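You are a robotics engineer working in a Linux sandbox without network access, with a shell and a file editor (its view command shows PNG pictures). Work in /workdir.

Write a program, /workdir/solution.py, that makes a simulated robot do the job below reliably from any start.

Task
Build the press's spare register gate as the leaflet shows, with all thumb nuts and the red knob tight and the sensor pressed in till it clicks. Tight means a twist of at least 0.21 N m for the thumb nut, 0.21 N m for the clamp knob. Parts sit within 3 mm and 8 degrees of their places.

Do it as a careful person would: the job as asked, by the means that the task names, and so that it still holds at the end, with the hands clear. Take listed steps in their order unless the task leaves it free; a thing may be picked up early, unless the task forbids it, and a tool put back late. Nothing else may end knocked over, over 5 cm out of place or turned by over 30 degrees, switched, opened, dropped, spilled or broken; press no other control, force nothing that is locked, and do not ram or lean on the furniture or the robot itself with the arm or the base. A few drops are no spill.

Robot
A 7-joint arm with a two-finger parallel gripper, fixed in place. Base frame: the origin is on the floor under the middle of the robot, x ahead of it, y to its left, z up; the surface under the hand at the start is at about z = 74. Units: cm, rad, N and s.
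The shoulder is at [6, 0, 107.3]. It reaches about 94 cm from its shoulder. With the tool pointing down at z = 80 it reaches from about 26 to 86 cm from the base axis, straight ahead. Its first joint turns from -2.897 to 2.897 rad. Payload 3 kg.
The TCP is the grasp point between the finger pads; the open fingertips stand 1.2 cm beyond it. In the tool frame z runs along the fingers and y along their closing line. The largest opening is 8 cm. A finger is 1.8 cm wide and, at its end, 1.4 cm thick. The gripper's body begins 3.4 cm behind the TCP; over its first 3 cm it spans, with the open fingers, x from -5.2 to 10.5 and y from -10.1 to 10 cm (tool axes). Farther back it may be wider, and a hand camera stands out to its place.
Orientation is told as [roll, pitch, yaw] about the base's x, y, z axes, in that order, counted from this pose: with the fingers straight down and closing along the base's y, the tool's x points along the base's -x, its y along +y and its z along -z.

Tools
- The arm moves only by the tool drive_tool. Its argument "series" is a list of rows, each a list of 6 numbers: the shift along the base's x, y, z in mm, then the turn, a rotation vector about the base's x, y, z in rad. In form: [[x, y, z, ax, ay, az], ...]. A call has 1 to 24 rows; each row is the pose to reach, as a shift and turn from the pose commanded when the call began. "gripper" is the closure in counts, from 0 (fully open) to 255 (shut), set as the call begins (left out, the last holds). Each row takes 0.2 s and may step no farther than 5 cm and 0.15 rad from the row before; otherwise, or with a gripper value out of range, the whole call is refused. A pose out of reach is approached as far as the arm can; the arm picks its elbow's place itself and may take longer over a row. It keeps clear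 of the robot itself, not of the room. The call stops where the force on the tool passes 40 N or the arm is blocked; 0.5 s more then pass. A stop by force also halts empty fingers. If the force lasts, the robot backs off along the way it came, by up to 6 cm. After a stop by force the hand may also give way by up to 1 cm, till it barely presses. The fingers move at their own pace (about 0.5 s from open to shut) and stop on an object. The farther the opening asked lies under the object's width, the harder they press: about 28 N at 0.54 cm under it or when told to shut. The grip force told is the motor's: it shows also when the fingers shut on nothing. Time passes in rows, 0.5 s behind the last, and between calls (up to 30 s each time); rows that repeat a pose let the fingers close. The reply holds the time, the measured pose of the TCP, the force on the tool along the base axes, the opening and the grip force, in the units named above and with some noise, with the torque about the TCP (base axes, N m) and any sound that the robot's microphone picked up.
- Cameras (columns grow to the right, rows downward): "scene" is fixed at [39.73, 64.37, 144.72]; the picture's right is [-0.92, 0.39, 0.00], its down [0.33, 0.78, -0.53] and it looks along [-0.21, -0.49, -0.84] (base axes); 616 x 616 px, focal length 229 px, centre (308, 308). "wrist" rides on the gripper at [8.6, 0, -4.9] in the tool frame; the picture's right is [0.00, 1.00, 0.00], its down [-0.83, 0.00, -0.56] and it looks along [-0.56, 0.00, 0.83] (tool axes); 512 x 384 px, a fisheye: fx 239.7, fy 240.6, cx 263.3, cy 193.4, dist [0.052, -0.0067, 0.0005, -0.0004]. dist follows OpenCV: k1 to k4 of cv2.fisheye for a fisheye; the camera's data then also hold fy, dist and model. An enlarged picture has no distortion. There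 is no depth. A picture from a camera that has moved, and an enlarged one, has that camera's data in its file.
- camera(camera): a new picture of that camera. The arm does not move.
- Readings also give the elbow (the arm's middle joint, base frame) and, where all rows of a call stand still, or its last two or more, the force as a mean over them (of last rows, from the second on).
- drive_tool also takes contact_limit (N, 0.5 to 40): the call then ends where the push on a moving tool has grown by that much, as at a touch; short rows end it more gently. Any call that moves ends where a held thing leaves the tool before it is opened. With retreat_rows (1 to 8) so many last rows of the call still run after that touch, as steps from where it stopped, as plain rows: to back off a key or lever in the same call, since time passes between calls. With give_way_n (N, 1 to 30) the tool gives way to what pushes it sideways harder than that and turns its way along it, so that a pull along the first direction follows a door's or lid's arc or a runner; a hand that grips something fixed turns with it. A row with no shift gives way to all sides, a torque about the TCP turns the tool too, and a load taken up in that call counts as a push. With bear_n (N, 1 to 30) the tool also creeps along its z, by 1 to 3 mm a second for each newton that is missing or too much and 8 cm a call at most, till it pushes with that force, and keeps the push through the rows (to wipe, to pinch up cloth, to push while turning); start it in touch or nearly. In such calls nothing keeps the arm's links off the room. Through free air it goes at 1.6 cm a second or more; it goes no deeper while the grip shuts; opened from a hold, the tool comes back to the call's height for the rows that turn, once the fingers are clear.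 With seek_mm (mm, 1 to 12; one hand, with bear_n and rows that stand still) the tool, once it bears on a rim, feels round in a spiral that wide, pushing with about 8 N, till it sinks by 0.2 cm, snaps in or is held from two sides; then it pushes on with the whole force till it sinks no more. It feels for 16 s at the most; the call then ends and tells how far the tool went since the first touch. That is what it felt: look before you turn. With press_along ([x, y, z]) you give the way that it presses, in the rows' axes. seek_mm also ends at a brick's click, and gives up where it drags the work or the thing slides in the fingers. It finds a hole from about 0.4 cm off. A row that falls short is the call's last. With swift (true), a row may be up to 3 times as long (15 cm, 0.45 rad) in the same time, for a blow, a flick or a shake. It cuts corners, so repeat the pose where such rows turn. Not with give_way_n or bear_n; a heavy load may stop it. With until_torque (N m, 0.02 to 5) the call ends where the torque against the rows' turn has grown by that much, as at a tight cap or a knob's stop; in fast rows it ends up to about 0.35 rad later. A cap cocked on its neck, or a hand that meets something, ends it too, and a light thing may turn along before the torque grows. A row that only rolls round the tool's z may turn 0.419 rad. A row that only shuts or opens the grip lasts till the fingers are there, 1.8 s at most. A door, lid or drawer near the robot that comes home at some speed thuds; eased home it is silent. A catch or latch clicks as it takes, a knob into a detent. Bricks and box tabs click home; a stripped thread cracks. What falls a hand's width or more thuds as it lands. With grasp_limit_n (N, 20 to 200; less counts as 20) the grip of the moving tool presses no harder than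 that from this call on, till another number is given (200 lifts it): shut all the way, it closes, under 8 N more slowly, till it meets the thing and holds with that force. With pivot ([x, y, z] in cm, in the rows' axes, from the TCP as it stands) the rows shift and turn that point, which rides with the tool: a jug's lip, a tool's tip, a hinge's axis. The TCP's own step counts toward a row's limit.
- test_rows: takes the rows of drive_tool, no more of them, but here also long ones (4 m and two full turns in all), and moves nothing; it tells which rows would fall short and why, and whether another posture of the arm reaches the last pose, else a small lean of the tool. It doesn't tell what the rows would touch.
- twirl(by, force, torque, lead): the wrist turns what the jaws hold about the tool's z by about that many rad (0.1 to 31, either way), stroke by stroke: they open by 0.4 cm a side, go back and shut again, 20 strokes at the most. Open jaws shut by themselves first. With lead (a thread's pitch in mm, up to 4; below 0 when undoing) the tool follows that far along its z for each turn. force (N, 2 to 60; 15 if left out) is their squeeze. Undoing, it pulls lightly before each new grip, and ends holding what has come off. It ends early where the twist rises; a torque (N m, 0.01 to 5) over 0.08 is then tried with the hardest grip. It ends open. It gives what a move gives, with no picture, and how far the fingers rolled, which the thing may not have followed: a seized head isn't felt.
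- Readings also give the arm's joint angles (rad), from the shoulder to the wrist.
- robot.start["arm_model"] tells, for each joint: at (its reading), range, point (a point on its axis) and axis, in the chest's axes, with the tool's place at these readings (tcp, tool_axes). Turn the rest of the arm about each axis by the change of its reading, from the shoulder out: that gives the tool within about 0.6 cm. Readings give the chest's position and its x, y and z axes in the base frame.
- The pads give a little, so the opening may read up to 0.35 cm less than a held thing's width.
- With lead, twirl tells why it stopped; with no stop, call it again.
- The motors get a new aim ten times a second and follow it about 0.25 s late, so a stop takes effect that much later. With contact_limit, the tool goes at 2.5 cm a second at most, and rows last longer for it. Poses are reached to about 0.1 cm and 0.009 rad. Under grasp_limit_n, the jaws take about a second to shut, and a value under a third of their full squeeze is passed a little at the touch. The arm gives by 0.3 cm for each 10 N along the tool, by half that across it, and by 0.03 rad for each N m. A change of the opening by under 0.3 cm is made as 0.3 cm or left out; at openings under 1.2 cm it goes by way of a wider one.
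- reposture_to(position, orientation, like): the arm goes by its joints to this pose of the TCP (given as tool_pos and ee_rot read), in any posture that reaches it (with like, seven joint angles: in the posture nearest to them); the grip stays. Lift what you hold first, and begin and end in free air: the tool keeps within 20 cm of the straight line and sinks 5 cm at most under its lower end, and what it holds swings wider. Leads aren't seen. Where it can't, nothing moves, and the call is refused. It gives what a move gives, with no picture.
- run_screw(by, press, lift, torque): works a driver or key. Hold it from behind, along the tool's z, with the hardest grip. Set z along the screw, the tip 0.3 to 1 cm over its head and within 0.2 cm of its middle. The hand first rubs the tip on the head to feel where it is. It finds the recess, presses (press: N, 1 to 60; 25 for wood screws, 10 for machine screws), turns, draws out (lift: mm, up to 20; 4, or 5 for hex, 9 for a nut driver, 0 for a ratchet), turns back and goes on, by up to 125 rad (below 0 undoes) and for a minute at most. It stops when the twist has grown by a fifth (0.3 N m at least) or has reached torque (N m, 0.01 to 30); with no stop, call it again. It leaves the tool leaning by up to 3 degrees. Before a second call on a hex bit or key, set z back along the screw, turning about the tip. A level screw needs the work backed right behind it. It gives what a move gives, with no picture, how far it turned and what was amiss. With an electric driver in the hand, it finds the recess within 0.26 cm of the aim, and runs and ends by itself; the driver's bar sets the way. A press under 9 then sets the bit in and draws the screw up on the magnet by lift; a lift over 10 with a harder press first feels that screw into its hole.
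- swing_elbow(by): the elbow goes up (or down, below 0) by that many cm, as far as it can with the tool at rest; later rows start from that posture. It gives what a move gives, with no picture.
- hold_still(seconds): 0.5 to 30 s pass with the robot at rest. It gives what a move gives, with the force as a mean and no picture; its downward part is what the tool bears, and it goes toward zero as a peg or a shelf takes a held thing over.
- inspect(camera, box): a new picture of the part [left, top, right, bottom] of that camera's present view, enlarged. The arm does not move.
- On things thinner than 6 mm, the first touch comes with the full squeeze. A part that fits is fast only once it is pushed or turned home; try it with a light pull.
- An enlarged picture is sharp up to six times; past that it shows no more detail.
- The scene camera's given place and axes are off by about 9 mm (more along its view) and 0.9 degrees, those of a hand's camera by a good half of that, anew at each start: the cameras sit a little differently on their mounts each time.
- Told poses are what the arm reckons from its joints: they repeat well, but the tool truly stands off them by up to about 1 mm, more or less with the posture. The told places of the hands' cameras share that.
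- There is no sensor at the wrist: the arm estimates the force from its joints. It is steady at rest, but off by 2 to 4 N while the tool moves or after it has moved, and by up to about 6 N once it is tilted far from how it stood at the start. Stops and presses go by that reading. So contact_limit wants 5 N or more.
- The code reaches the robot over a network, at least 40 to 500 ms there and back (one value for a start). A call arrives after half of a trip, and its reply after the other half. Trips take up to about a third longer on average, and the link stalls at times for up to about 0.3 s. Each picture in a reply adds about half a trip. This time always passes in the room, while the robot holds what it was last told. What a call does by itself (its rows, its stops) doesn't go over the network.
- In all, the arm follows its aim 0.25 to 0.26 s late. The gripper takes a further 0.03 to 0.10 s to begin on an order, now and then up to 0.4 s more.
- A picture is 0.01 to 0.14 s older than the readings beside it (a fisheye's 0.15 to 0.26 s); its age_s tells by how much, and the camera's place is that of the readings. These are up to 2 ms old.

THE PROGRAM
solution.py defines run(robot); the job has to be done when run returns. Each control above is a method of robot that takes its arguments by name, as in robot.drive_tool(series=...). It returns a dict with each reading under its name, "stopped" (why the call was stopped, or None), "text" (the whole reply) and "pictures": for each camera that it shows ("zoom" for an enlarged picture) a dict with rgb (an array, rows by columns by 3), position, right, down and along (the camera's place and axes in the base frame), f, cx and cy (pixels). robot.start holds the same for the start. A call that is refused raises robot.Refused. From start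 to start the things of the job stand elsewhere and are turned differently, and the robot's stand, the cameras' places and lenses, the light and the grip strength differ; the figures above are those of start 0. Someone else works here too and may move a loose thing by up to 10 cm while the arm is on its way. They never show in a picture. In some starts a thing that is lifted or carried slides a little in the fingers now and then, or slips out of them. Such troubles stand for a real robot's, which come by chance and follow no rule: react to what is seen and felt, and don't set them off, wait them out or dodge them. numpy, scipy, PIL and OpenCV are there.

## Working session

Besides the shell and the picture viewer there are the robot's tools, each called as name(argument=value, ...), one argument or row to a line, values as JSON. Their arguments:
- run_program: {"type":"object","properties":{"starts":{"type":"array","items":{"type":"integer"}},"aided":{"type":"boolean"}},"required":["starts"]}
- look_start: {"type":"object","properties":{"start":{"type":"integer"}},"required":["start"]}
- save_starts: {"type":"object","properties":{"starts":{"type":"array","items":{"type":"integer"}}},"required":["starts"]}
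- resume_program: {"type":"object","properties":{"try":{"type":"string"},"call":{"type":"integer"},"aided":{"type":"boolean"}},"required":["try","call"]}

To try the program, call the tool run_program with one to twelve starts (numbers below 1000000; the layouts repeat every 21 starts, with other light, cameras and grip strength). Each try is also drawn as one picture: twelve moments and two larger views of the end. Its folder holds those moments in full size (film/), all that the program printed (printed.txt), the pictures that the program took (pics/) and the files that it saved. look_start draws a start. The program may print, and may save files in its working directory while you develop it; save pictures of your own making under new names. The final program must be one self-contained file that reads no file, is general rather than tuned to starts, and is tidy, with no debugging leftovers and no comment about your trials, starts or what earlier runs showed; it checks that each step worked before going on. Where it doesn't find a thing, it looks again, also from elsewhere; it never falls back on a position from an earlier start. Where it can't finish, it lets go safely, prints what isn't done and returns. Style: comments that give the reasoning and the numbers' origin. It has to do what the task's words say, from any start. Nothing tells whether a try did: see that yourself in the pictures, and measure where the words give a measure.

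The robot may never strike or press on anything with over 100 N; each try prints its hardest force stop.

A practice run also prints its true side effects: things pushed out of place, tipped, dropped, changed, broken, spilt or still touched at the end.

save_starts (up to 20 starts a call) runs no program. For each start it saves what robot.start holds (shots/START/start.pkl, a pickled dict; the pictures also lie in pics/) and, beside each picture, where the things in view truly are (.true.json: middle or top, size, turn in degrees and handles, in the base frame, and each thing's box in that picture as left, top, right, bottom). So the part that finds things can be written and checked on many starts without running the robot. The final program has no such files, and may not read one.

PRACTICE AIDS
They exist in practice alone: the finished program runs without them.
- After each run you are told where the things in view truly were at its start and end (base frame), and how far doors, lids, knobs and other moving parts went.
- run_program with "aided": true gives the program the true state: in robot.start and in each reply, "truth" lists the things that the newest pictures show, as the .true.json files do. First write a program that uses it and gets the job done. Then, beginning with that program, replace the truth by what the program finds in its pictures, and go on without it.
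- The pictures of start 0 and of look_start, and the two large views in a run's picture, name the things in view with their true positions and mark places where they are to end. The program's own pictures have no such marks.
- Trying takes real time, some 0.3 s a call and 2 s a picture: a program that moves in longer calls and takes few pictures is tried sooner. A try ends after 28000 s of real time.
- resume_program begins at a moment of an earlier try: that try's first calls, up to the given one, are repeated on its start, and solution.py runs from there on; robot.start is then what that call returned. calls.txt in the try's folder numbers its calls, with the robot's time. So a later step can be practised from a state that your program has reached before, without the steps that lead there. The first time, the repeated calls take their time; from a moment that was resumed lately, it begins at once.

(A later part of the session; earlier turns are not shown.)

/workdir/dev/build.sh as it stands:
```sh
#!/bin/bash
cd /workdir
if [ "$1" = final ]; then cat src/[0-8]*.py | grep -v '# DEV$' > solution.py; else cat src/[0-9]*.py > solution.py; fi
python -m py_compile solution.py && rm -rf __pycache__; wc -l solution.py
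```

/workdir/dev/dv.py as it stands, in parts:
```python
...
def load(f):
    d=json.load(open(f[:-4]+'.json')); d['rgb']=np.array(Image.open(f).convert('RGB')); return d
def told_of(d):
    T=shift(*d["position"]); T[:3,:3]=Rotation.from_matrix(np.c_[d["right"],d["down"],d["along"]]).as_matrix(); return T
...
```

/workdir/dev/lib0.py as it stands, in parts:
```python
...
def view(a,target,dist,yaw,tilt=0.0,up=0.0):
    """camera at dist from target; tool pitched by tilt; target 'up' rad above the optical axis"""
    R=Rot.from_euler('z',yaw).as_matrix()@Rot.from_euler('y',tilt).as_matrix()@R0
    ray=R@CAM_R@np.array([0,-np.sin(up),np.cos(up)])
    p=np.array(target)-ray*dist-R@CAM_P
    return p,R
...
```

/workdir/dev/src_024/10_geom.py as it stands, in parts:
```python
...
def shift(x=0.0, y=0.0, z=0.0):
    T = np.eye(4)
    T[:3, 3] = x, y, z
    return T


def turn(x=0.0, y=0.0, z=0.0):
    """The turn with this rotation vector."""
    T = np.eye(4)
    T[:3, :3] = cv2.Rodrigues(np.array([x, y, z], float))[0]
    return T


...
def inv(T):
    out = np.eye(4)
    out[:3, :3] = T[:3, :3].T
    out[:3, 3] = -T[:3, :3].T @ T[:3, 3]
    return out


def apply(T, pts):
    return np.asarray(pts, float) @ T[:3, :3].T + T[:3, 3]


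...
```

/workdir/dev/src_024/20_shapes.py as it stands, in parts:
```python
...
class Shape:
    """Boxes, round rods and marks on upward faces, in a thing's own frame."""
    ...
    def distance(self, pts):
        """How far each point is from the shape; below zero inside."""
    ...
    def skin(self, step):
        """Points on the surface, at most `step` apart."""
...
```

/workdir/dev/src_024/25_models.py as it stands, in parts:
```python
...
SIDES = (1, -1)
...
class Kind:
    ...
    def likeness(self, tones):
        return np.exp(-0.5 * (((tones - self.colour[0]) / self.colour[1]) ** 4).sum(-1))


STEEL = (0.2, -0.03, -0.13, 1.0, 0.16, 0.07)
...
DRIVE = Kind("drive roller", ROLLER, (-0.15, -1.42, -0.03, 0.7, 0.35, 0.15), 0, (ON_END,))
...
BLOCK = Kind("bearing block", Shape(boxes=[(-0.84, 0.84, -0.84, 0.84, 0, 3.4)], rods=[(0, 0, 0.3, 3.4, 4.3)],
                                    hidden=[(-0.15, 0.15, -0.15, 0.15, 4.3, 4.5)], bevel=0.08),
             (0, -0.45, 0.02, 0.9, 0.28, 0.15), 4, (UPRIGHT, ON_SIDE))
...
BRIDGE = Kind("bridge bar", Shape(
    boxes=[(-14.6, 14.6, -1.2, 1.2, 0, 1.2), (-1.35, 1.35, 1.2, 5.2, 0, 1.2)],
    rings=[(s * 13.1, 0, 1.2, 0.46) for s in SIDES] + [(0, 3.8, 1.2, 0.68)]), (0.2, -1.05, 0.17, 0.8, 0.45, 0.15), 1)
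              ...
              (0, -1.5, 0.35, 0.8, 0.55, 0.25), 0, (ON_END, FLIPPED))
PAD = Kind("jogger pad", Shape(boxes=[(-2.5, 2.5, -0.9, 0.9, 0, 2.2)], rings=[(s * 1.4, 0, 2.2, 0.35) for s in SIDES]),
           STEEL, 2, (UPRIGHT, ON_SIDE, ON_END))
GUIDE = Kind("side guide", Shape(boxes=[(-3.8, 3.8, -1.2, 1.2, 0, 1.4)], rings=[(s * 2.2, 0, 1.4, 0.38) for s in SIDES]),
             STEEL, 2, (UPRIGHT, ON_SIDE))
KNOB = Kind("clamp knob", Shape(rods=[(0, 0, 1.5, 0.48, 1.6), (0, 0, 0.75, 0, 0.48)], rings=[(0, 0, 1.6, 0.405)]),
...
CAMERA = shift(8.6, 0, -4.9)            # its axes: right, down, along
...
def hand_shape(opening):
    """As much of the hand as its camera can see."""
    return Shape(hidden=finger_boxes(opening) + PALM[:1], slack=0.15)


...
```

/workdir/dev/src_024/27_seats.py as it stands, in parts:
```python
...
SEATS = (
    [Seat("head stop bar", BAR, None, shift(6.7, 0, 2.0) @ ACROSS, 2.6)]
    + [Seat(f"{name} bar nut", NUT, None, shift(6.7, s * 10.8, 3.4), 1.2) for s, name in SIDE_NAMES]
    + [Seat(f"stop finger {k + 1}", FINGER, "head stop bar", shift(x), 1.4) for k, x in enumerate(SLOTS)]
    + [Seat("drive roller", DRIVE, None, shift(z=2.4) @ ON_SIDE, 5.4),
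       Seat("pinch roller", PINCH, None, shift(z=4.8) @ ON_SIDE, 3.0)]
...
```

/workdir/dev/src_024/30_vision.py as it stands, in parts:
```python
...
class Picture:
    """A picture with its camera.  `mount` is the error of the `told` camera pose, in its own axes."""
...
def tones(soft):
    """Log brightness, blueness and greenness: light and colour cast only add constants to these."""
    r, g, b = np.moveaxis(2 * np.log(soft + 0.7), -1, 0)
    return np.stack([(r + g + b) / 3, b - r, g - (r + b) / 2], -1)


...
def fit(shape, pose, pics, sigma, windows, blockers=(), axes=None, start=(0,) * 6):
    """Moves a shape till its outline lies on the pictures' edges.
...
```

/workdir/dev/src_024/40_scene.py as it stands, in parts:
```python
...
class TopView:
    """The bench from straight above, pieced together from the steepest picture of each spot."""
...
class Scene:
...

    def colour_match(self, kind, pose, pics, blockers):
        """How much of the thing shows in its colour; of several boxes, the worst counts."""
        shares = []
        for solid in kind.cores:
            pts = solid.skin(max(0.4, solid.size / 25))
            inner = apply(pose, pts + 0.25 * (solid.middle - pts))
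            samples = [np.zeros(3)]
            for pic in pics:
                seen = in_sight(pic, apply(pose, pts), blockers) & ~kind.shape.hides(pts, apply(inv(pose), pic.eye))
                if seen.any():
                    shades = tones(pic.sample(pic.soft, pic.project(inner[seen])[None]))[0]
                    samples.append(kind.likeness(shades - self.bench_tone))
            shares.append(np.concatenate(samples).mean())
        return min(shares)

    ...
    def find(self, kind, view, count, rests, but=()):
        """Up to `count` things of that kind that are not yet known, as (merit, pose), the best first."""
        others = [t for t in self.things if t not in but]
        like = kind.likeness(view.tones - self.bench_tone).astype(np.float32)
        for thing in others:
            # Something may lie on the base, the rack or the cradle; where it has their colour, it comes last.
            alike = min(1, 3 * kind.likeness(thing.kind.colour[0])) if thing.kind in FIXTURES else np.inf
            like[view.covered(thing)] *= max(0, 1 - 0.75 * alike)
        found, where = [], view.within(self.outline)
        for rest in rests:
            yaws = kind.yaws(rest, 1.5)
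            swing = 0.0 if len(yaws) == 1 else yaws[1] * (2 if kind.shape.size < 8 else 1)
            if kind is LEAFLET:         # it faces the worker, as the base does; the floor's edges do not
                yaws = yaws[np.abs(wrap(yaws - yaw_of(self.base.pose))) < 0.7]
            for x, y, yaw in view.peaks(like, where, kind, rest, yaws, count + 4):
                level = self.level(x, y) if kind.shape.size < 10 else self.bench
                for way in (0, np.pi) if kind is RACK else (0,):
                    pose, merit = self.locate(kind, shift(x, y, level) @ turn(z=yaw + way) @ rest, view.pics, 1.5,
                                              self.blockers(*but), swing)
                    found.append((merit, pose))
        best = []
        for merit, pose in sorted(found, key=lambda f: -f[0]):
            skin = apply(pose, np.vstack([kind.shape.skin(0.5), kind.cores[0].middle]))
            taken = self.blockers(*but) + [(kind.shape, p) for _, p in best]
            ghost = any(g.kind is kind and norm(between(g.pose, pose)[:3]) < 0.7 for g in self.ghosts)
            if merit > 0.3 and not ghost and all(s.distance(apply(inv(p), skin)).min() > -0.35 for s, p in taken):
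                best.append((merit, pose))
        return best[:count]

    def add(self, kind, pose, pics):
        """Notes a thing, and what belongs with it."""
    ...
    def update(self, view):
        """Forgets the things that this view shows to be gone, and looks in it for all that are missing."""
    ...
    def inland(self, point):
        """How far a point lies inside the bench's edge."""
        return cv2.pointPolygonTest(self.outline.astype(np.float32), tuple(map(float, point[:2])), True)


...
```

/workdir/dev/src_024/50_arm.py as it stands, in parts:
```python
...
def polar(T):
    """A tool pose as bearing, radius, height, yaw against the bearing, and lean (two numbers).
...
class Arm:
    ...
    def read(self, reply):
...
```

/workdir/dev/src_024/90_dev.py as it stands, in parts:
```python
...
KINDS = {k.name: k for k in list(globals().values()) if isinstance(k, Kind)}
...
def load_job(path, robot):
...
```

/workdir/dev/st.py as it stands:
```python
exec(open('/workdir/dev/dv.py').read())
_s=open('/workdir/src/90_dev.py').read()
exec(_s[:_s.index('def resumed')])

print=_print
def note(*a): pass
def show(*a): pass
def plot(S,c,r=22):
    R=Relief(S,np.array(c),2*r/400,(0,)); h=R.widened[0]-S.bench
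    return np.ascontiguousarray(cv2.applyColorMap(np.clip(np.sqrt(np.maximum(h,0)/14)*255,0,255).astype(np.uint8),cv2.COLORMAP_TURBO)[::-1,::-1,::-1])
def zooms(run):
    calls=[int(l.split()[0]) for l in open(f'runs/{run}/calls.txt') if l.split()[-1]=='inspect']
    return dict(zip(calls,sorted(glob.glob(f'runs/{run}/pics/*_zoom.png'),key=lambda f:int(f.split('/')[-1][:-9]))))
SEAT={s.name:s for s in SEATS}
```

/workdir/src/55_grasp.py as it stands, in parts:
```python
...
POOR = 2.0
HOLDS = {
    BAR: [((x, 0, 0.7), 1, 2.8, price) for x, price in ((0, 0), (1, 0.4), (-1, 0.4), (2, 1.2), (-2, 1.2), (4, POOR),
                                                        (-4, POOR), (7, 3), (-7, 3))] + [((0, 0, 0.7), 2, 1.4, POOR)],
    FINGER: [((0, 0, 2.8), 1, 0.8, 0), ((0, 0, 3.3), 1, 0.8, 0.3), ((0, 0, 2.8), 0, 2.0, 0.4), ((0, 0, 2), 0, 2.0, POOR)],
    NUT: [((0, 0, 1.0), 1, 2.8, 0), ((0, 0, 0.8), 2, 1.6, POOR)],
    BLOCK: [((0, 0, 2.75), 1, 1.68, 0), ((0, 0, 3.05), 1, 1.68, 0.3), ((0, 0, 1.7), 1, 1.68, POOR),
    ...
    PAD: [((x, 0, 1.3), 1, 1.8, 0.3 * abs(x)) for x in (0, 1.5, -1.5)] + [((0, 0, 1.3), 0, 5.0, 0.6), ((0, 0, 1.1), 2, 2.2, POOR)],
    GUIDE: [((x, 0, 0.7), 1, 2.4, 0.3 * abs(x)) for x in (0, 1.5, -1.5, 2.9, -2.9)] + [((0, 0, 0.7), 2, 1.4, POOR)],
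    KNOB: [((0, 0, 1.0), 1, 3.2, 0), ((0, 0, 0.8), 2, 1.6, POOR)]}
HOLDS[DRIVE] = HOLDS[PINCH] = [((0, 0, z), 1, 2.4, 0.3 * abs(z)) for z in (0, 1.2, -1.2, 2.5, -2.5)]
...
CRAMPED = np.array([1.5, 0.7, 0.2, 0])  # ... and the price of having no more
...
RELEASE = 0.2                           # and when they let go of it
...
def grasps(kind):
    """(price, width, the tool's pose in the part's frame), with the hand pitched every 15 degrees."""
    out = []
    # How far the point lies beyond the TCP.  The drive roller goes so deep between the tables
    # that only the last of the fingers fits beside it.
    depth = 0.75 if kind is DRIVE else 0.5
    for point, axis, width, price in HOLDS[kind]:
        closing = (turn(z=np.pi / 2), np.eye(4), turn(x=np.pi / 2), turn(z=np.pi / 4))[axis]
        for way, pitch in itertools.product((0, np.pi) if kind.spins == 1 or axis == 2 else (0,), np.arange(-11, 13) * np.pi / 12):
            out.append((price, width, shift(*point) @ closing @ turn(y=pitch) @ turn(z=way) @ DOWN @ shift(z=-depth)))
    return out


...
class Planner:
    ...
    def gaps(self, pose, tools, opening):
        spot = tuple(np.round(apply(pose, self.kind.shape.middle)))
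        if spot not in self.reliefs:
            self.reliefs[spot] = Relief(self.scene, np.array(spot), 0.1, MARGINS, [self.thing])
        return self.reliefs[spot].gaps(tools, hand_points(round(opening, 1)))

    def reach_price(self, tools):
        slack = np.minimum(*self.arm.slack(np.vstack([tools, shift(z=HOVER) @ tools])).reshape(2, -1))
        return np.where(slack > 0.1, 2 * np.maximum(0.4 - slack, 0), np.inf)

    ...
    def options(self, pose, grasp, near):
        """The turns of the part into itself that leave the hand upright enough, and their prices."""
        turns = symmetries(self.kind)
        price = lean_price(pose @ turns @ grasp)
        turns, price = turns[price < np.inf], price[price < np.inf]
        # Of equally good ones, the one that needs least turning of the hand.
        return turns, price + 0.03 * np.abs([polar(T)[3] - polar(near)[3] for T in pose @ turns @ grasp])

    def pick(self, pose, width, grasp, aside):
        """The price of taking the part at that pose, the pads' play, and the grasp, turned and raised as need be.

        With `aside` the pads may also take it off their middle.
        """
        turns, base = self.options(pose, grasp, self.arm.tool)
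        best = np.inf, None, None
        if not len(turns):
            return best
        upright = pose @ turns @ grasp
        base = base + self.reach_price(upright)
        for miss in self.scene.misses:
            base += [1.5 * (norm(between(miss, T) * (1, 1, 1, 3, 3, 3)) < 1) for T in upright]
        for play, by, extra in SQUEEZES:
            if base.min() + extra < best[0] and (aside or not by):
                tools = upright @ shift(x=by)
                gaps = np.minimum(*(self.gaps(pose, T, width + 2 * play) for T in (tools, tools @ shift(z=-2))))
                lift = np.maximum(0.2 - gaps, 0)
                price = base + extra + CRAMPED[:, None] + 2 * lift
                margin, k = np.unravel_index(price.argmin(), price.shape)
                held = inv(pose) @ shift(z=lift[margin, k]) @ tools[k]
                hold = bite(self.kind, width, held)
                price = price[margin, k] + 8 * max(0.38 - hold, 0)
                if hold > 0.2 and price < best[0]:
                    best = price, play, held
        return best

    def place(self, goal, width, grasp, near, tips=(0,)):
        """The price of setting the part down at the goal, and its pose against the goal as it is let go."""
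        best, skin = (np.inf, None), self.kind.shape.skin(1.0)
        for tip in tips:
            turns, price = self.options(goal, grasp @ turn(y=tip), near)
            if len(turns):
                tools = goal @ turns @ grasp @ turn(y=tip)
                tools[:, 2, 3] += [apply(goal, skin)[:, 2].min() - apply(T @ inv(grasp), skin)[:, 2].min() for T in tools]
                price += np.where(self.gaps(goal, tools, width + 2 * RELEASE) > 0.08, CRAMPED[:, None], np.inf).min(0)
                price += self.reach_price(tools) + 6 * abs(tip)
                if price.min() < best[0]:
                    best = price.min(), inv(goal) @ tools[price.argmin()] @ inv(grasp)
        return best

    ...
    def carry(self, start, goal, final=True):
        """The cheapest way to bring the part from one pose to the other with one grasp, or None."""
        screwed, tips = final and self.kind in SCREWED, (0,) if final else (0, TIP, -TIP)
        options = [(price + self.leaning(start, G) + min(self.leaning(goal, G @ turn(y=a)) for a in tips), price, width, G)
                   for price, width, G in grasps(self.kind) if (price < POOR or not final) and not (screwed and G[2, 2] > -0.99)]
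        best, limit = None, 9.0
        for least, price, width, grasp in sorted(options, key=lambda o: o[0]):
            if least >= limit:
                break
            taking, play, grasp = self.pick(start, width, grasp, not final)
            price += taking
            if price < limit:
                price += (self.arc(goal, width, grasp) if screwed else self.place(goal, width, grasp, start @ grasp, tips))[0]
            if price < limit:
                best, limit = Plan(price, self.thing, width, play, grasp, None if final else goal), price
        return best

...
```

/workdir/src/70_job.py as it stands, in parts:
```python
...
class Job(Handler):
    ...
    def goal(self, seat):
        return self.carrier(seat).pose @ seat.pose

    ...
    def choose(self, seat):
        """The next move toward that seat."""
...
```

```bash
cd /workdir; cat > dev/t28.py <<'EOF'
# dropped parts: random rests and places, dry plan
exec(open('/workdir/dev/st.py').read())
rng=np.random.default_rng(int(sys.argv[1])); kinds=[KINDS[k] for k in sys.argv[2].split(',')]; N=int(sys.argv[3])
files=[f for r in sys.argv[4:] for f in glob.glob(f'runs/{r}/state*.pkl')]
lean=lambda T:int(round(np.degrees(np.arccos(-T[2,2]))))
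n=0
while n<N:
    f=files[rng.integers(len(files))]; j=load_job(f,None); S=j.scene
    seat=next((s for s in SEATS if s.name not in j.built),None)
    if seat is None or seat.kind not in kinds: continue
    loose=S.loose([seat.kind]); th=loose[0]
    for t in loose[1:]: S.things.remove(t)
    for _ in range(200):
        a=rng.uniform() if rng.uniform()<.5 else 0
        p=th.middle*(1-a)+a*j.goal(seat)[:3,3]+rng.normal(0,3,3); r=rng.integers(len(th.kind.bench_rests))
        pose=shift(*p[:2],S.bench)@turn(z=rng.uniform(0,6.3))@th.kind.bench_rests[r]
        pts=apply(pose,th.shape.skin(.5))
        if S.inland(p)>2 and all(t.shape.distance(apply(inv(t.pose),pts)).min()>0.05 for t in S.things if t is not th): break
    else: continue
    th.pose=pose; n+=1; t0=time.time(); where=apply(inv(S.base.pose),th.middle)[:2].round(1); out=''
    near=min((t.shape.distance(apply(inv(t.pose),pts)).min(),t.kind.name) for t in S.things if t is not th)
    for k in range(7):
        try: p=j.choose(seat)
        except Trouble: out+='NONE'; break
        out+=('' if p.thing is th else p.thing.kind.name)+f'{p.price:.1f}/{lean(p.thing.pose@p.grasp)}/w{p.width} '
        if p.stage is None: break
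        p.thing.pose=p.stage
    else: out+='LOOP'
    print(f.split('/')[1][4:],seat.name,'rest',r,where,f'{near[0]:.1f} {near[1]}:',out,round(time.time()-t0),flush=True)
EOF
(timeout 550 python dev/t28.py 1 "bearing block,pinch spring,stop finger" 22 024_start11 024_start10 024_start2 > /tmp/a.txt &  timeout 550 python dev/t28.py 2 "thumb nut,clamp knob,jogger pad,side guide,sheet sensor" 22 024_start11 024_start10 019_start8 > /tmp/b.txt; wait); cat /tmp/a.txt /tmp/b.txt
```

```text
start2 stop finger 2 rest 0 [ 12.7 -45. ] 1.6 rack: 0.1/0/w0.8  3
start10 left block rest 1 [ 16.2 -24.7] 0.7 stand: 1.0/15/w1.68 4.5/30/w1.68 0.7/15/w1.68  9
start2 stop finger 3 rest 0 [ 15.9 -34. ] 3.1 rack: 0.0/0/w0.8  1
start11 left spring rest 0 [-15.6  -4.4] 2.3 base: 0.4/0/w1.6  1
start10 stop finger 3 rest 1 [  5.2 -18.4] 0.4 rack: 4.7/15/w2.0 5.9/45/w2.0 0.1/0/w0.8  16
start10 stop finger 3 rest 0 [12.  -0.5] 1.8 base: 0.1/0/w0.8  1
start2 right block rest 0 [-15.7  -8.7] 0.3 jogger pad: 1.1/15/w1.68  8
start2 stop finger 2 rest 1 [ 15.7 -39.8] 0.9 rack: 1.5/0/w2.0 5.8/45/w2.0 0.3/15/w0.8  13
start10 right spring rest 1 [ 16.1 -17.2] 1.6 leaflet: 1.1/15/w1.6 4.2/30/w1.6 0.2/0/w1.6  15
start10 stop finger 2 rest 0 [ 10.8 -20.9] 0.4 rack: 0.3/0/w0.8  1
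start10 stop finger 1 rest 2 [ 11.2 -41. ] 0.5 rack: 0.1/0/w0.8 4.0/30/w0.8 0.1/0/w0.8  12
start2 stop finger 1 rest 2 [ 15.8 -39.5] 1.2 rack: 5.2/30/w0.8 0.3/15/w0.8  14
start10 stop finger 3 rest 1 [ 10.7 -37.7] 0.4 rack: NONE 7
start2 stop finger 1 rest 1 [ 15.8 -42.1] 1.9 rack: 7.4/45/w2.0 0.3/15/w0.8  14
start11 left spring rest 0 [-18.8   7.6] 1.5 thumb nut: 0.2/0/w1.6  0
start2 left block rest 1 [ -1.  -24.1] 0.3 rack: 1.6/15/w1.68 4.3/45/w1.68 0.8/15/w1.68  11
start11 stop finger 4 rest 1 [11.3  0.3] 0.9 base: NONE 9
start2 stop finger 4 rest 0 [ 10.7 -43.7] 0.7 rack: 0.0/0/w0.8  1
start2 stop finger 4 rest 2 [10.8  1.4] 1.2 base: NONE 8
start11 left spring rest 1 [-19.2  -1.7] 5.5 base: 0.5/0/w1.6 4.1/45/w1.6 0.2/0/w1.6  10
start2 stop finger 4 rest 1 [ 15.9 -40.4] 1.1 rack: 8.2/30/w2.0 0.3/15/w0.8  4
start10 stop finger 2 rest 0 [  6.9 -18.6] 1.9 rack: 0.1/0/w0.8  1
start8 left bridge nut rest 0 [-4.8 19.4] 1.5 base: 0.6/0/w2.8  2
start11 right bridge nut rest 2 [-17.1 -14.6] 0.7 side guide: NONE 3
start10 right bridge nut rest 1 [  3.  -18.1] 1.4 rack: 2.5/15/w1.6 4.8/30/w2.8 0.3/0/w2.8  6
start10 left bridge nut rest 2 [  1.9 -18.1] 1.2 base: NONE 1
start11 left bridge nut rest 2 [-14.8   6.2] 1.0 base: NONE 1
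start11 clamp knob rest 1 [ 19.8 -33.7] 6.0 rack: 1.7/15/w3.2 6.0/30/w3.2 1.0/0/w3.2  4
start11 side guide rest 0 [-16.8 -14.6] 2.2 base: 1.8/0/w2.4  1
start11 right bridge nut rest 1 [-19.3  -6.1] 5.7 base: NONE 3
start8 side guide rest 1 [ -5.6 -24. ] 3.3 base: NONE 3
start8 side guide rest 0 [ -4.8 -30.3] 3.4 clamp knob: 0.9/0/w2.4  1
start8 side guide rest 0 [ -2.1 -27.1] 0.9 rack: 0.9/0/w2.4  1
start11 sheet sensor rest 1 [ -6.4 -27.3] 6.3 side guide: 5.3/30/w1.08 2.4/45/w2.2  5
start10 left bar nut rest 1 [-10.9 -31.7] 2.3 jogger pad: 6.8/45/w2.8 0.8/0/w2.8  1
start11 clamp knob rest 2 [ 18.7 -30.2] 4.1 stand: NONE 1
start10 left bridge nut rest 1 [ -2.9 -24.4] 1.6 rack: 6.6/45/w2.8 0.3/0/w2.8  2
start10 left bar nut rest 2 [-11.8 -17.3] 1.0 base: 1.1/0/w2.8 5.1/45/w2.8 6.3/45/w2.8 0.8/0/w2.8  8
start10 left bar nut rest 0 [-12.4 -33.8] 4.0 side guide: 0.8/0/w2.8  0
start10 right bar nut rest 0 [-11.  -30.5] 1.7 jogger pad: 1.4/0/w2.8  1
start10 left bridge nut rest 0 [  1.7 -16.5] 0.2 base: NONE 2
start10 right bridge nut rest 2 [  5.  -17.4] 1.1 base: 1.9/15/w2.8 5.2/45/w2.8 4.8/30/w2.8 0.3/0/w2.8  7
start8 side guide rest 0 [ -7.5 -26.7] 2.2 clamp knob: 0.9/0/w2.4  1
start11 side guide rest 1 [-16.1  -9.3] 1.1 base: NONE 3
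```

```bash
cd /workdir; cat > dev/sub.py <<'EOF'
def sub(f,a,b):
    f='/workdir/src/'+f if '/' not in f else f
    import glob
    f=glob.glob(f+'*')[0]
    s=open(f).read(); assert s.count(a)==1,(f,a,s.count(a)); open(f,'w').write(s.replace(a,b))
EOF
python - <<'EOF'
exec(open('dev/sub.py').read())
sub('55',"((0, 0, 2.8), 0, 2.0, 0.4), ((0, 0, 2), 0, 2.0, POOR)],","((0, 0, 2.8), 0, 2.0, 0.4),\n             ((0, 0, 2), 0, 2.0, POOR), ((0, 0, 2), 2, 4.0, POOR)],")
sub('55',"for x in (0, 1.5, -1.5, 2.9, -2.9)] + [((0, 0, 0.7), 2, 1.4, POOR)],","for x in (0, 1.5, -1.5, 2.9, -2.9)]\n    + [((0, 0, 0.7), 2, 1.4, POOR), ((0, 0, 0.7), 0, 7.6, POOR)],")
sub('55',"if base.min() + extra < best[0] and (aside or not by):","if base.min() + extra < best[0] and (aside or not by) and width + 2 * play <= 8:")
sub('55','''    # How far the point lies beyond the TCP.  The drive roller goes so deep between the tables
    # that only the last of the fingers fits beside it.
    depth = 0.75 if kind is DRIVE else 0.5
''','''    # How far the point lies beyond the TCP, and the price of that.  The drive roller goes so deep between
    # the tables that only the last of the fingers fits beside it; a shallow grip helps to turn a low part over.
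    depths = [(0.75, 0)] if kind is DRIVE else [(0.5, 0), (0.85, POOR)]
''')
sub('55','''    for point, axis, width, price in HOLDS[kind]:''','''    for (point, axis, width, price), (depth, extra) in itertools.product(HOLDS[kind], depths):''')
sub('55',"out.append((price, width,","out.append((max(price, extra) + extra / 4, width,")
sub('55',"best, limit = None, 9.0","best, limit = None, 9.0 if final else 11.0")
EOF
(timeout 570 python dev/t28.py 1 "bearing block,pinch spring,stop finger" 22 024_start11 024_start10 024_start2 > /tmp/a.txt &  timeout 570 python dev/t28.py 2 "thumb nut,clamp knob,jogger pad,side guide,sheet sensor" 22 024_start11 024_start10 019_start8 > /tmp/b.txt; wait); cat /tmp/a.txt /tmp/b.txt | grep -v "rest 0"
```

```text
start10 left block rest 1 [ 16.2 -24.7] 0.7 stand: 1.0/15/w1.68 4.5/30/w1.68 0.7/15/w1.68  12
start10 stop finger 3 rest 1 [  5.2 -18.4] 0.4 rack: 4.7/15/w2.0 5.9/45/w2.0 0.1/0/w0.8  27
start2 stop finger 2 rest 1 [ 15.7 -39.8] 0.9 rack: 1.5/0/w2.0 5.8/45/w2.0 0.3/15/w0.8  19
start10 right spring rest 1 [ 16.1 -17.2] 1.6 leaflet: 1.1/15/w1.6 4.2/30/w1.6 0.2/0/w1.6  20
start10 stop finger 1 rest 2 [ 11.2 -41. ] 0.5 rack: 0.1/0/w0.8 4.0/30/w0.8 0.1/0/w0.8  22
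start2 stop finger 1 rest 2 [ 15.8 -39.5] 1.2 rack: 5.2/30/w0.8 0.3/15/w0.8  28
start10 stop finger 3 rest 1 [ 10.7 -37.7] 0.4 rack: 4.4/0/w4.0 6.3/30/w2.0 0.1/0/w0.8  23
start2 stop finger 1 rest 1 [ 15.8 -42.1] 1.9 rack: 7.4/45/w2.0 0.3/15/w0.8  25
start2 left block rest 1 [ -1.  -24.1] 0.3 rack: 1.6/15/w1.68 4.3/45/w1.68 0.8/15/w1.68  13
start11 stop finger 4 rest 1 [11.3  0.3] 0.9 base: 4.9/0/w4.0 5.9/45/w2.0 0.1/0/w0.8  22
start2 stop finger 4 rest 2 [10.8  1.4] 1.2 base: 2.5/0/w4.0 3.6/45/w0.8 0.3/0/w0.8  20
start11 left spring rest 1 [-19.2  -1.7] 5.5 base: 0.5/0/w1.6 4.1/45/w1.6 0.2/0/w1.6  13
start2 stop finger 4 rest 1 [ 15.9 -40.4] 1.1 rack: 8.2/30/w2.0 0.3/15/w0.8  4
start11 right bridge nut rest 2 [-17.1 -14.6] 0.7 side guide: 6.3/30/w2.8 5.6/45/w2.8 0.3/0/w2.8  12
start10 right bridge nut rest 1 [  3.  -18.1] 1.4 rack: 2.5/15/w1.6 4.8/30/w2.8 0.3/0/w2.8  11
start10 left bridge nut rest 2 [  1.9 -18.1] 1.2 base: 4.7/15/w2.8 5.2/45/w2.8 5.4/30/w2.8 0.3/0/w2.8  11
start11 left bridge nut rest 2 [-14.8   6.2] 1.0 base: 0.9/0/w2.8 5.8/30/w2.8 5.6/45/w2.8 0.3/0/w2.8  16
start11 clamp knob rest 1 [ 19.8 -33.7] 6.0 rack: 1.7/15/w3.2 5.6/45/w3.2 1.0/0/w3.2  5
start11 right bridge nut rest 1 [-19.3  -6.1] 5.7 base: 0.5/0/w2.8 5.6/45/w2.8 0.3/0/w2.8  9
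start8 side guide rest 1 [ -5.6 -24. ] 3.3 base: 2.1/0/w1.4 6.3/30/w7.6 1.0/0/w2.4  12
start11 sheet sensor rest 1 [ -6.4 -27.3] 6.3 side guide: 5.3/30/w1.08 2.4/45/w2.2  7
start10 left bar nut rest 1 [-10.9 -31.7] 2.3 jogger pad: 6.8/45/w2.8 0.8/0/w2.8  1
start11 clamp knob rest 2 [ 18.7 -30.2] 4.1 stand: 5.4/45/w3.2 0.1/0/w3.2 5.5/45/w3.2 1.0/0/w3.2  13
start10 left bridge nut rest 1 [ -2.9 -24.4] 1.6 rack: 6.6/45/w2.8 0.3/0/w2.8  1
start10 left bar nut rest 2 [-11.8 -17.3] 1.0 base: 1.1/0/w2.8 5.1/45/w2.8 6.3/45/w2.8 0.8/0/w2.8  14
start10 right bridge nut rest 2 [  5.  -17.4] 1.1 base: 1.9/15/w2.8 5.2/45/w2.8 4.8/30/w2.8 0.3/0/w2.8  11
start11 side guide rest 1 [-16.1  -9.3] 1.1 base: 4.0/15/w1.4 6.3/30/w7.6 1.0/0/w2.4  15
```

```bash
cd /workdir; cat >> dev/st.py <<'EOF'
def wrist_pic(run,call,job,opening=None):
    """A zoom picture of a run, with the camera's place reckoned as the program does (the told bias removed)."""
    Z=zooms(run); d=load(Z[call]); return d
EOF
python - <<'EOF'
exec(open('/workdir/dev/st.py').read())
Z=zooms('024_start11'); d=load(Z[645]); print({k:v for k,v in d.items() if k!='rgb'})
import inspect
print(open('/workdir/src/50_arm.py').read().split('def develop')[1])
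EOF
```

```text
{'position': [42.84, 21.97, 90.25], 'right': [-0.4521, -0.892, -0.0], 'down': [-0.7361, 0.3732, 0.5646], 'along': [-0.5036, 0.2553, -0.8254], 'f': 591.9, 'cx': 250.6, 'cy': 271.8, 'age_s': 0.161}
(self, data):
        # The camera's place is taken from the tool's, so that both share any offset of the readings.
        pic = Picture(data, self.tool @ CAMERA, self.mount)
        pic.hand = [(hand_shape(round(self.opening, 1)), self.tool)]
        return pic
```

```bash
cd /workdir; python - <<'EOF'
s=open('dev/st.py').read(); s=s[:s.index('def wrist_pic')]
s+='''class Run:
    """Zoom pictures of a run with the camera placed as the program does."""
    def __init__(self,run):
        self.run=run; self.Z=zooms(run); self.states={int(f[-7:-4].lstrip('e')) if len(f.split('state')[1])==7 else int(f.split('state')[1][:-4]):f for f in glob.glob(f'runs/{run}/state*.pkl')}
        k=next(k for k in sorted(self.states) if k in self.Z); j=load_job(self.states[k],None)
        self.bias=(j.arm.tool@CAMERA)[:3,3]-load(self.Z[k])['position']; self.mount=j.arm.mount
    def job(self,call): return load_job(self.states[max(k for k in self.states if k<=call)],None)
    def pic(self,call,opening=8.0):
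        d=load(self.Z[call]); T=shift(*self.bias)@told_of(d); p=Picture(d,T,self.mount); p.tool=T@inv(CAMERA); p.hand=[(hand_shape(opening),p.tool)]; return p
'''
open('dev/st.py','w').write(s)
EOF
cat > dev/t29.py <<'EOF'
exec(open('/workdir/dev/st.py').read())
R=Run('024_start11')
for call,kind,op,mk in ((645,GUIDE,3.2,lambda s,b:Shape(boxes=[(-3.8+s,3.8-s,-1.2+s,1.2-s,0,1.4)],rings=[(k*2.2,0,1.4,.38) for k in SIDES],bevel=b)),
                        (627,PAD,2.6,lambda s,b:Shape(boxes=[(-2.5+s,2.5-s,-.9+s,.9-s,0,2.2)],rings=[(k*1.4,0,2.2,.35) for k in SIDES],bevel=b))):
    j=R.job(call); t=j.scene.loose([kind])[0]; pics=[R.pic(call,op),R.pic(call+2,op)]
    for s,b in ((0,0),(0,.06),(0,.1),(0,.15),(.02,0),(.02,.06)):
        sh=mk(s,b); pose,sup=fit(sh,t.pose,pics,np.array([.3,.3,.3,.005,.005,.05]),(.4,.25,.15,.08,.08,.06))
        print(kind.name,s,b,round(sup,2),(pose[:3,3]-(0,0,j.scene.bench)).round(2))
EOF
python dev/t29.py
```

```text
side guide 0 0 0.82 [33.45 26.59 -0.32]
side guide 0 0.06 0.84 [33.5  26.57 -0.25]
side guide 0 0.1 0.91 [33.53 26.55 -0.21]
side guide 0 0.15 0.86 [33.6  26.52 -0.16]
side guide 0.02 0 0.92 [33.59 26.52 -0.15]
side guide 0.02 0.06 0.92 [33.62 26.51 -0.1 ]
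jogger pad 0 0 0.97 [48.74  7.94 -0.07]
jogger pad 0 0.06 0.99 [48.75  7.94 -0.05]
jogger pad 0 0.1 0.99 [48.77  7.92 -0.02]
jogger pad 0 0.15 0.91 [48.85  7.87  0.04]
jogger pad 0.02 0 0.94 [48.82  7.89 -0.01]
jogger pad 0.02 0.06 0.93 [48.83  7.88  0.03]
```

```bash
cd /workdir; python - <<'EOF'
import json,glob
seen={}
for f in glob.glob('shots/*/pics/*scene*.true.json')+glob.glob('shots/*/*.true.json'):
    d=json.load(open(f)); d=d['things'] if isinstance(d,dict) else d
    for t in d: seen.setdefault(t['name'],set()).add(str(t.get('size')))
for k,v in seen.items(): print(k,list(v)[:3])
EOF
cat >> dev/t29.py <<'EOF'
j=R.job(645); t=j.scene.loose([GUIDE])[0]; pics=[R.pic(645,3.2),R.pic(647,3.2)]
for L,W,b in itertools.product((3.7,3.75,3.8),(1.15,1.175,1.2),(0.06,.1)):
    sh=Shape(boxes=[(-L,L,-W,W,0,1.4)],rings=[(k*2.2,0,1.4,.38) for k in SIDES],bevel=b)
    pose,sup=fit(sh,t.pose,pics,np.array([.3,.3,.3,.005,.005,.05]),(.4,.25,.15,.08,.08,.06)); print(L,W,b,round(sup,2),(pose[:3,3]-(0,0,j.scene.bench)).round(2))
EOF
python dev/t29.py | tail -18
```

```text
drive roller ['[23.3, 2.4, 2.4]']
pinch roller ['[23.3, 2.4, 2.4]']
bridge bar ['[29.2, 6.4, 1.2]']
head stop bar ['[24.8, 2.8, 1.4]']
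stop finger ['[2.0, 0.8, 4.0]']
bearing block ['[1.7, 1.7, 4.5]']
pinch spring ['[1.6, 1.6, 2.0]']
side guide ['[2.4, 7.6, 1.4]']
jogger pad ['[1.8, 5.0, 2.2]']
clamp knob ['[3.2, 3.2, 1.6]']
sheet sensor ['[2.2, 2.2, 5.6]']
thumb nut ['[2.8, 2.8, 1.6]']
3.7 1.15 0.06 0.93 [33.77 26.44  0.12]
3.7 1.15 0.1 0.87 [33.79 26.43  0.16]
3.7 1.175 0.06 0.82 [33.7  26.47 -0.07]
3.7 1.175 0.1 0.83 [33.73 26.45 -0.04]
3.7 1.2 0.06 0.73 [33.59 26.52 -0.27]
3.7 1.2 0.1 0.77 [33.62 26.5  -0.23]
3.75 1.15 0.06 0.96 [33.72 26.46  0.08]
3.75 1.15 0.1 0.96 [33.77 26.44  0.12]
3.75 1.175 0.06 0.93 [33.66 26.49 -0.05]
3.75 1.175 0.1 0.88 [33.68 26.48 -0.05]
3.75 1.2 0.06 0.77 [33.54 26.54 -0.26]
3.75 1.2 0.1 0.78 [33.57 26.53 -0.23]
3.8 1.15 0.06 0.89 [33.74 26.45  0.08]
3.8 1.15 0.1 0.93 [33.74 26.45  0.1 ]
3.8 1.175 0.06 0.97 [33.62 26.51 -0.06]
3.8 1.175 0.1 0.97 [33.64 26.5  -0.02]
3.8 1.2 0.06 0.84 [33.5  26.57 -0.25]
3.8 1.2 0.1 0.91 [33.53 26.55 -0.21]
```

```bash
cd /workdir; python - <<'EOF'
exec(open('dev/sub.py').read())
sub('25',"Shape(boxes=[(-3.8, 3.8, -1.2, 1.2, 0, 1.4)], rings=[(s * 2.2, 0, 1.4, 0.38) for s in SIDES]),\n             STEEL,","Shape(boxes=[(-3.8, 3.8, -1.18, 1.18, 0, 1.4)], rings=[(s * 2.2, 0, 1.4, 0.38) for s in SIDES],\n                                 bevel=0.08), STEEL,")
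sub('25',"rings=[(s * 1.4, 0, 2.2, 0.35) for s in SIDES]),\n           STEEL,","rings=[(s * 1.4, 0, 2.2, 0.35) for s in SIDES],\n                               bevel=0.08), STEEL,")
sub('40',"samples.append(kind.likeness(shades - self.bench_tone))","samples.append(self.likeness(kind, shades))")
sub('40',"like = kind.likeness(view.tones - self.bench_tone).astype(np.float32)","like = self.likeness(kind, view.tones).astype(np.float32)")
sub('40','''    def colour_match(''','''    def likeness(self, kind, shades):
        """How well these tones suit the kind.  Brass that mirrors a lamp burns out to white."""
        glare = (kind in (BLOCK, BRIDGE)) & (np.abs(shades[..., 0] - 5.6) < 0.1)
        return np.maximum(kind.likeness(shades - self.bench_tone), 0.7 * glare)

    def colour_match(''')
EOF
cat > dev/t30.py <<'EOF'
exec(open('/workdir/dev/st.py').read())
def note(*a): print(*a)
R=Run('024_start2'); j=R.job(360); S=j.scene; b=S.loose([BLOCK])[0]; S.things.remove(b); pt=b.middle
S.update(TopView([R.pic(367),R.pic(369)],pt[:2]-16,pt[:2]+16,S.bench+1))
print(tones(np.sqrt(np.array([[255,255,255.],[255,255,200],[230,230,230]]))))
EOF
python dev/t30.py
```

```text
found bearing block [-18.504 -15.317   0.844] [ 0.  1. -0.] 0.6521739130434783
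[[ 5.627  0.     0.   ]
 [ 5.55  -0.232  0.116]
 [ 5.528  0.     0.   ]]
```

```bash
cd /workdir; cat > dev/t31.py <<'EOF'
exec(open('/workdir/dev/st.py').read())
j=load_job('runs/024_start11/state407.pkl',None); seat=SEAT['right spring']; p=j.choose(seat); goal=j.goal(seat)
print(p.price,apply(p.grasp,(0,0,.5)),p.grasp[:3,2],(p.thing.pose@p.grasp)[:3,2])
pl=Planner(j.arm,j.scene,p.thing)
for dz in (0,-.03,.03):
  G=shift(z=dz)@p.grasp
  turns,pr=pl.options(goal,G,j.arm.tool); T=goal@turns@G
  print(np.c_[[polar(t)[3] for t in T],pl.gaps(goal,T,1.53+.4).T,pl.reach_price(T)][::1].round(2)[np.argsort(-pl.gaps(goal,T,1.93)[0])[:6]])
EOF
python dev/t31.py
```

```text
0.4008988048817984 [-0.   0.   0.9] [-0.  0. -1.] [-0. -0. -1.]
[[-1.47  0.09  0.08  0.08 -1.92  0.  ]
 [ 1.67  0.09  0.08  0.08 -1.92  0.  ]
 [ 1.41  0.09  0.09  0.08 -1.92  0.  ]
 [-1.73  0.09  0.09  0.08 -1.92  0.1 ]
 [-1.99  0.09  0.09  0.08 -1.91   inf]
 [ 1.15  0.09  0.09  0.08 -1.91  0.  ]]
[[-1.47  0.06  0.05  0.05 -1.95  0.  ]
 [ 1.67  0.06  0.05  0.05 -1.95  0.  ]
 [ 1.41  0.06  0.06  0.05 -1.95  0.  ]
 [-1.73  0.06  0.06  0.05 -1.95  0.1 ]
 [-1.99  0.06  0.06  0.05 -1.94   inf]
 [ 1.15  0.06  0.06  0.05 -1.94  0.  ]]
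[[-1.47  0.12  0.11  0.11 -1.89  0.  ]
 [ 1.67  0.12  0.11  0.11 -1.89  0.  ]
 [ 1.41  0.12  0.12  0.11 -1.89  0.  ]
 [-1.73  0.12  0.12  0.11 -1.89  0.1 ]
 [-1.99  0.12  0.12  0.11 -1.88   inf]
 [ 1.15  0.12  0.12  0.11 -1.88  0.  ]]
```

```bash
cd /workdir; python - <<'EOF'
exec(open('dev/sub.py').read())
sub('55',"""                price += np.where(self.gaps(goal, tools, width + 2 * RELEASE) > 0.08, CRAMPED[:, None], np.inf).min(0)
""","""                gaps = self.gaps(goal, tools, width + 2 * RELEASE)
                price += np.where(gaps > 0.05, CRAMPED[:, None] + 4 * np.maximum(0.2 - gaps, 0), np.inf).min(0)
""")
sub('55',"BAR: [((x, 0, 0.7), 1, 2.8, price)","BAR: [((x, 0, 1.0), 1, 2.8, price)")
sub('55',"GUIDE: [((x, 0, 0.7), 1, 2.4,","GUIDE: [((x, 0, 1.0), 1, 2.4,")
EOF
dev/build.sh; (python dev/t23.py 024_start0 024_start10 & python dev/t23.py 024_start2 024_start11; wait)
```

```text
1984 solution.py
024_start0 n25 c937: bar 2.8/15/w2.8; arc1.7 arc1.0 block 4.7/45/w2.3->S arc3.0 arc3.0 sensor 0.1/0/w2.2->S sensor 2.7/45/w2.2; arc1.5  36
024_start10 n25 c956: arc1.8 arc0.9 nut 2.8/15/w2.8->S arc3.0 arc3.0 sensor 0.4/15/w2.2->S sensor 2.4/45/w2.2; arc1.4  36
024_start2 n25 c870: bar 3.2/15/w2.8; arc1.7 arc1.2 arc3.0 arc3.0 sensor 4.4/15/w5.55->S sensor 2.7/45/w2.2; arc0.8  150
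024_start11 n25 c919: arc1.7 arc1.1 finger 0.4/0/w2.0->S arc3.0 arc3.0 sensor 2.2/15/w5.55->S sensor 2.5/45/w2.2; knob 0.5/15/w3.2->S arc1.4  35
```

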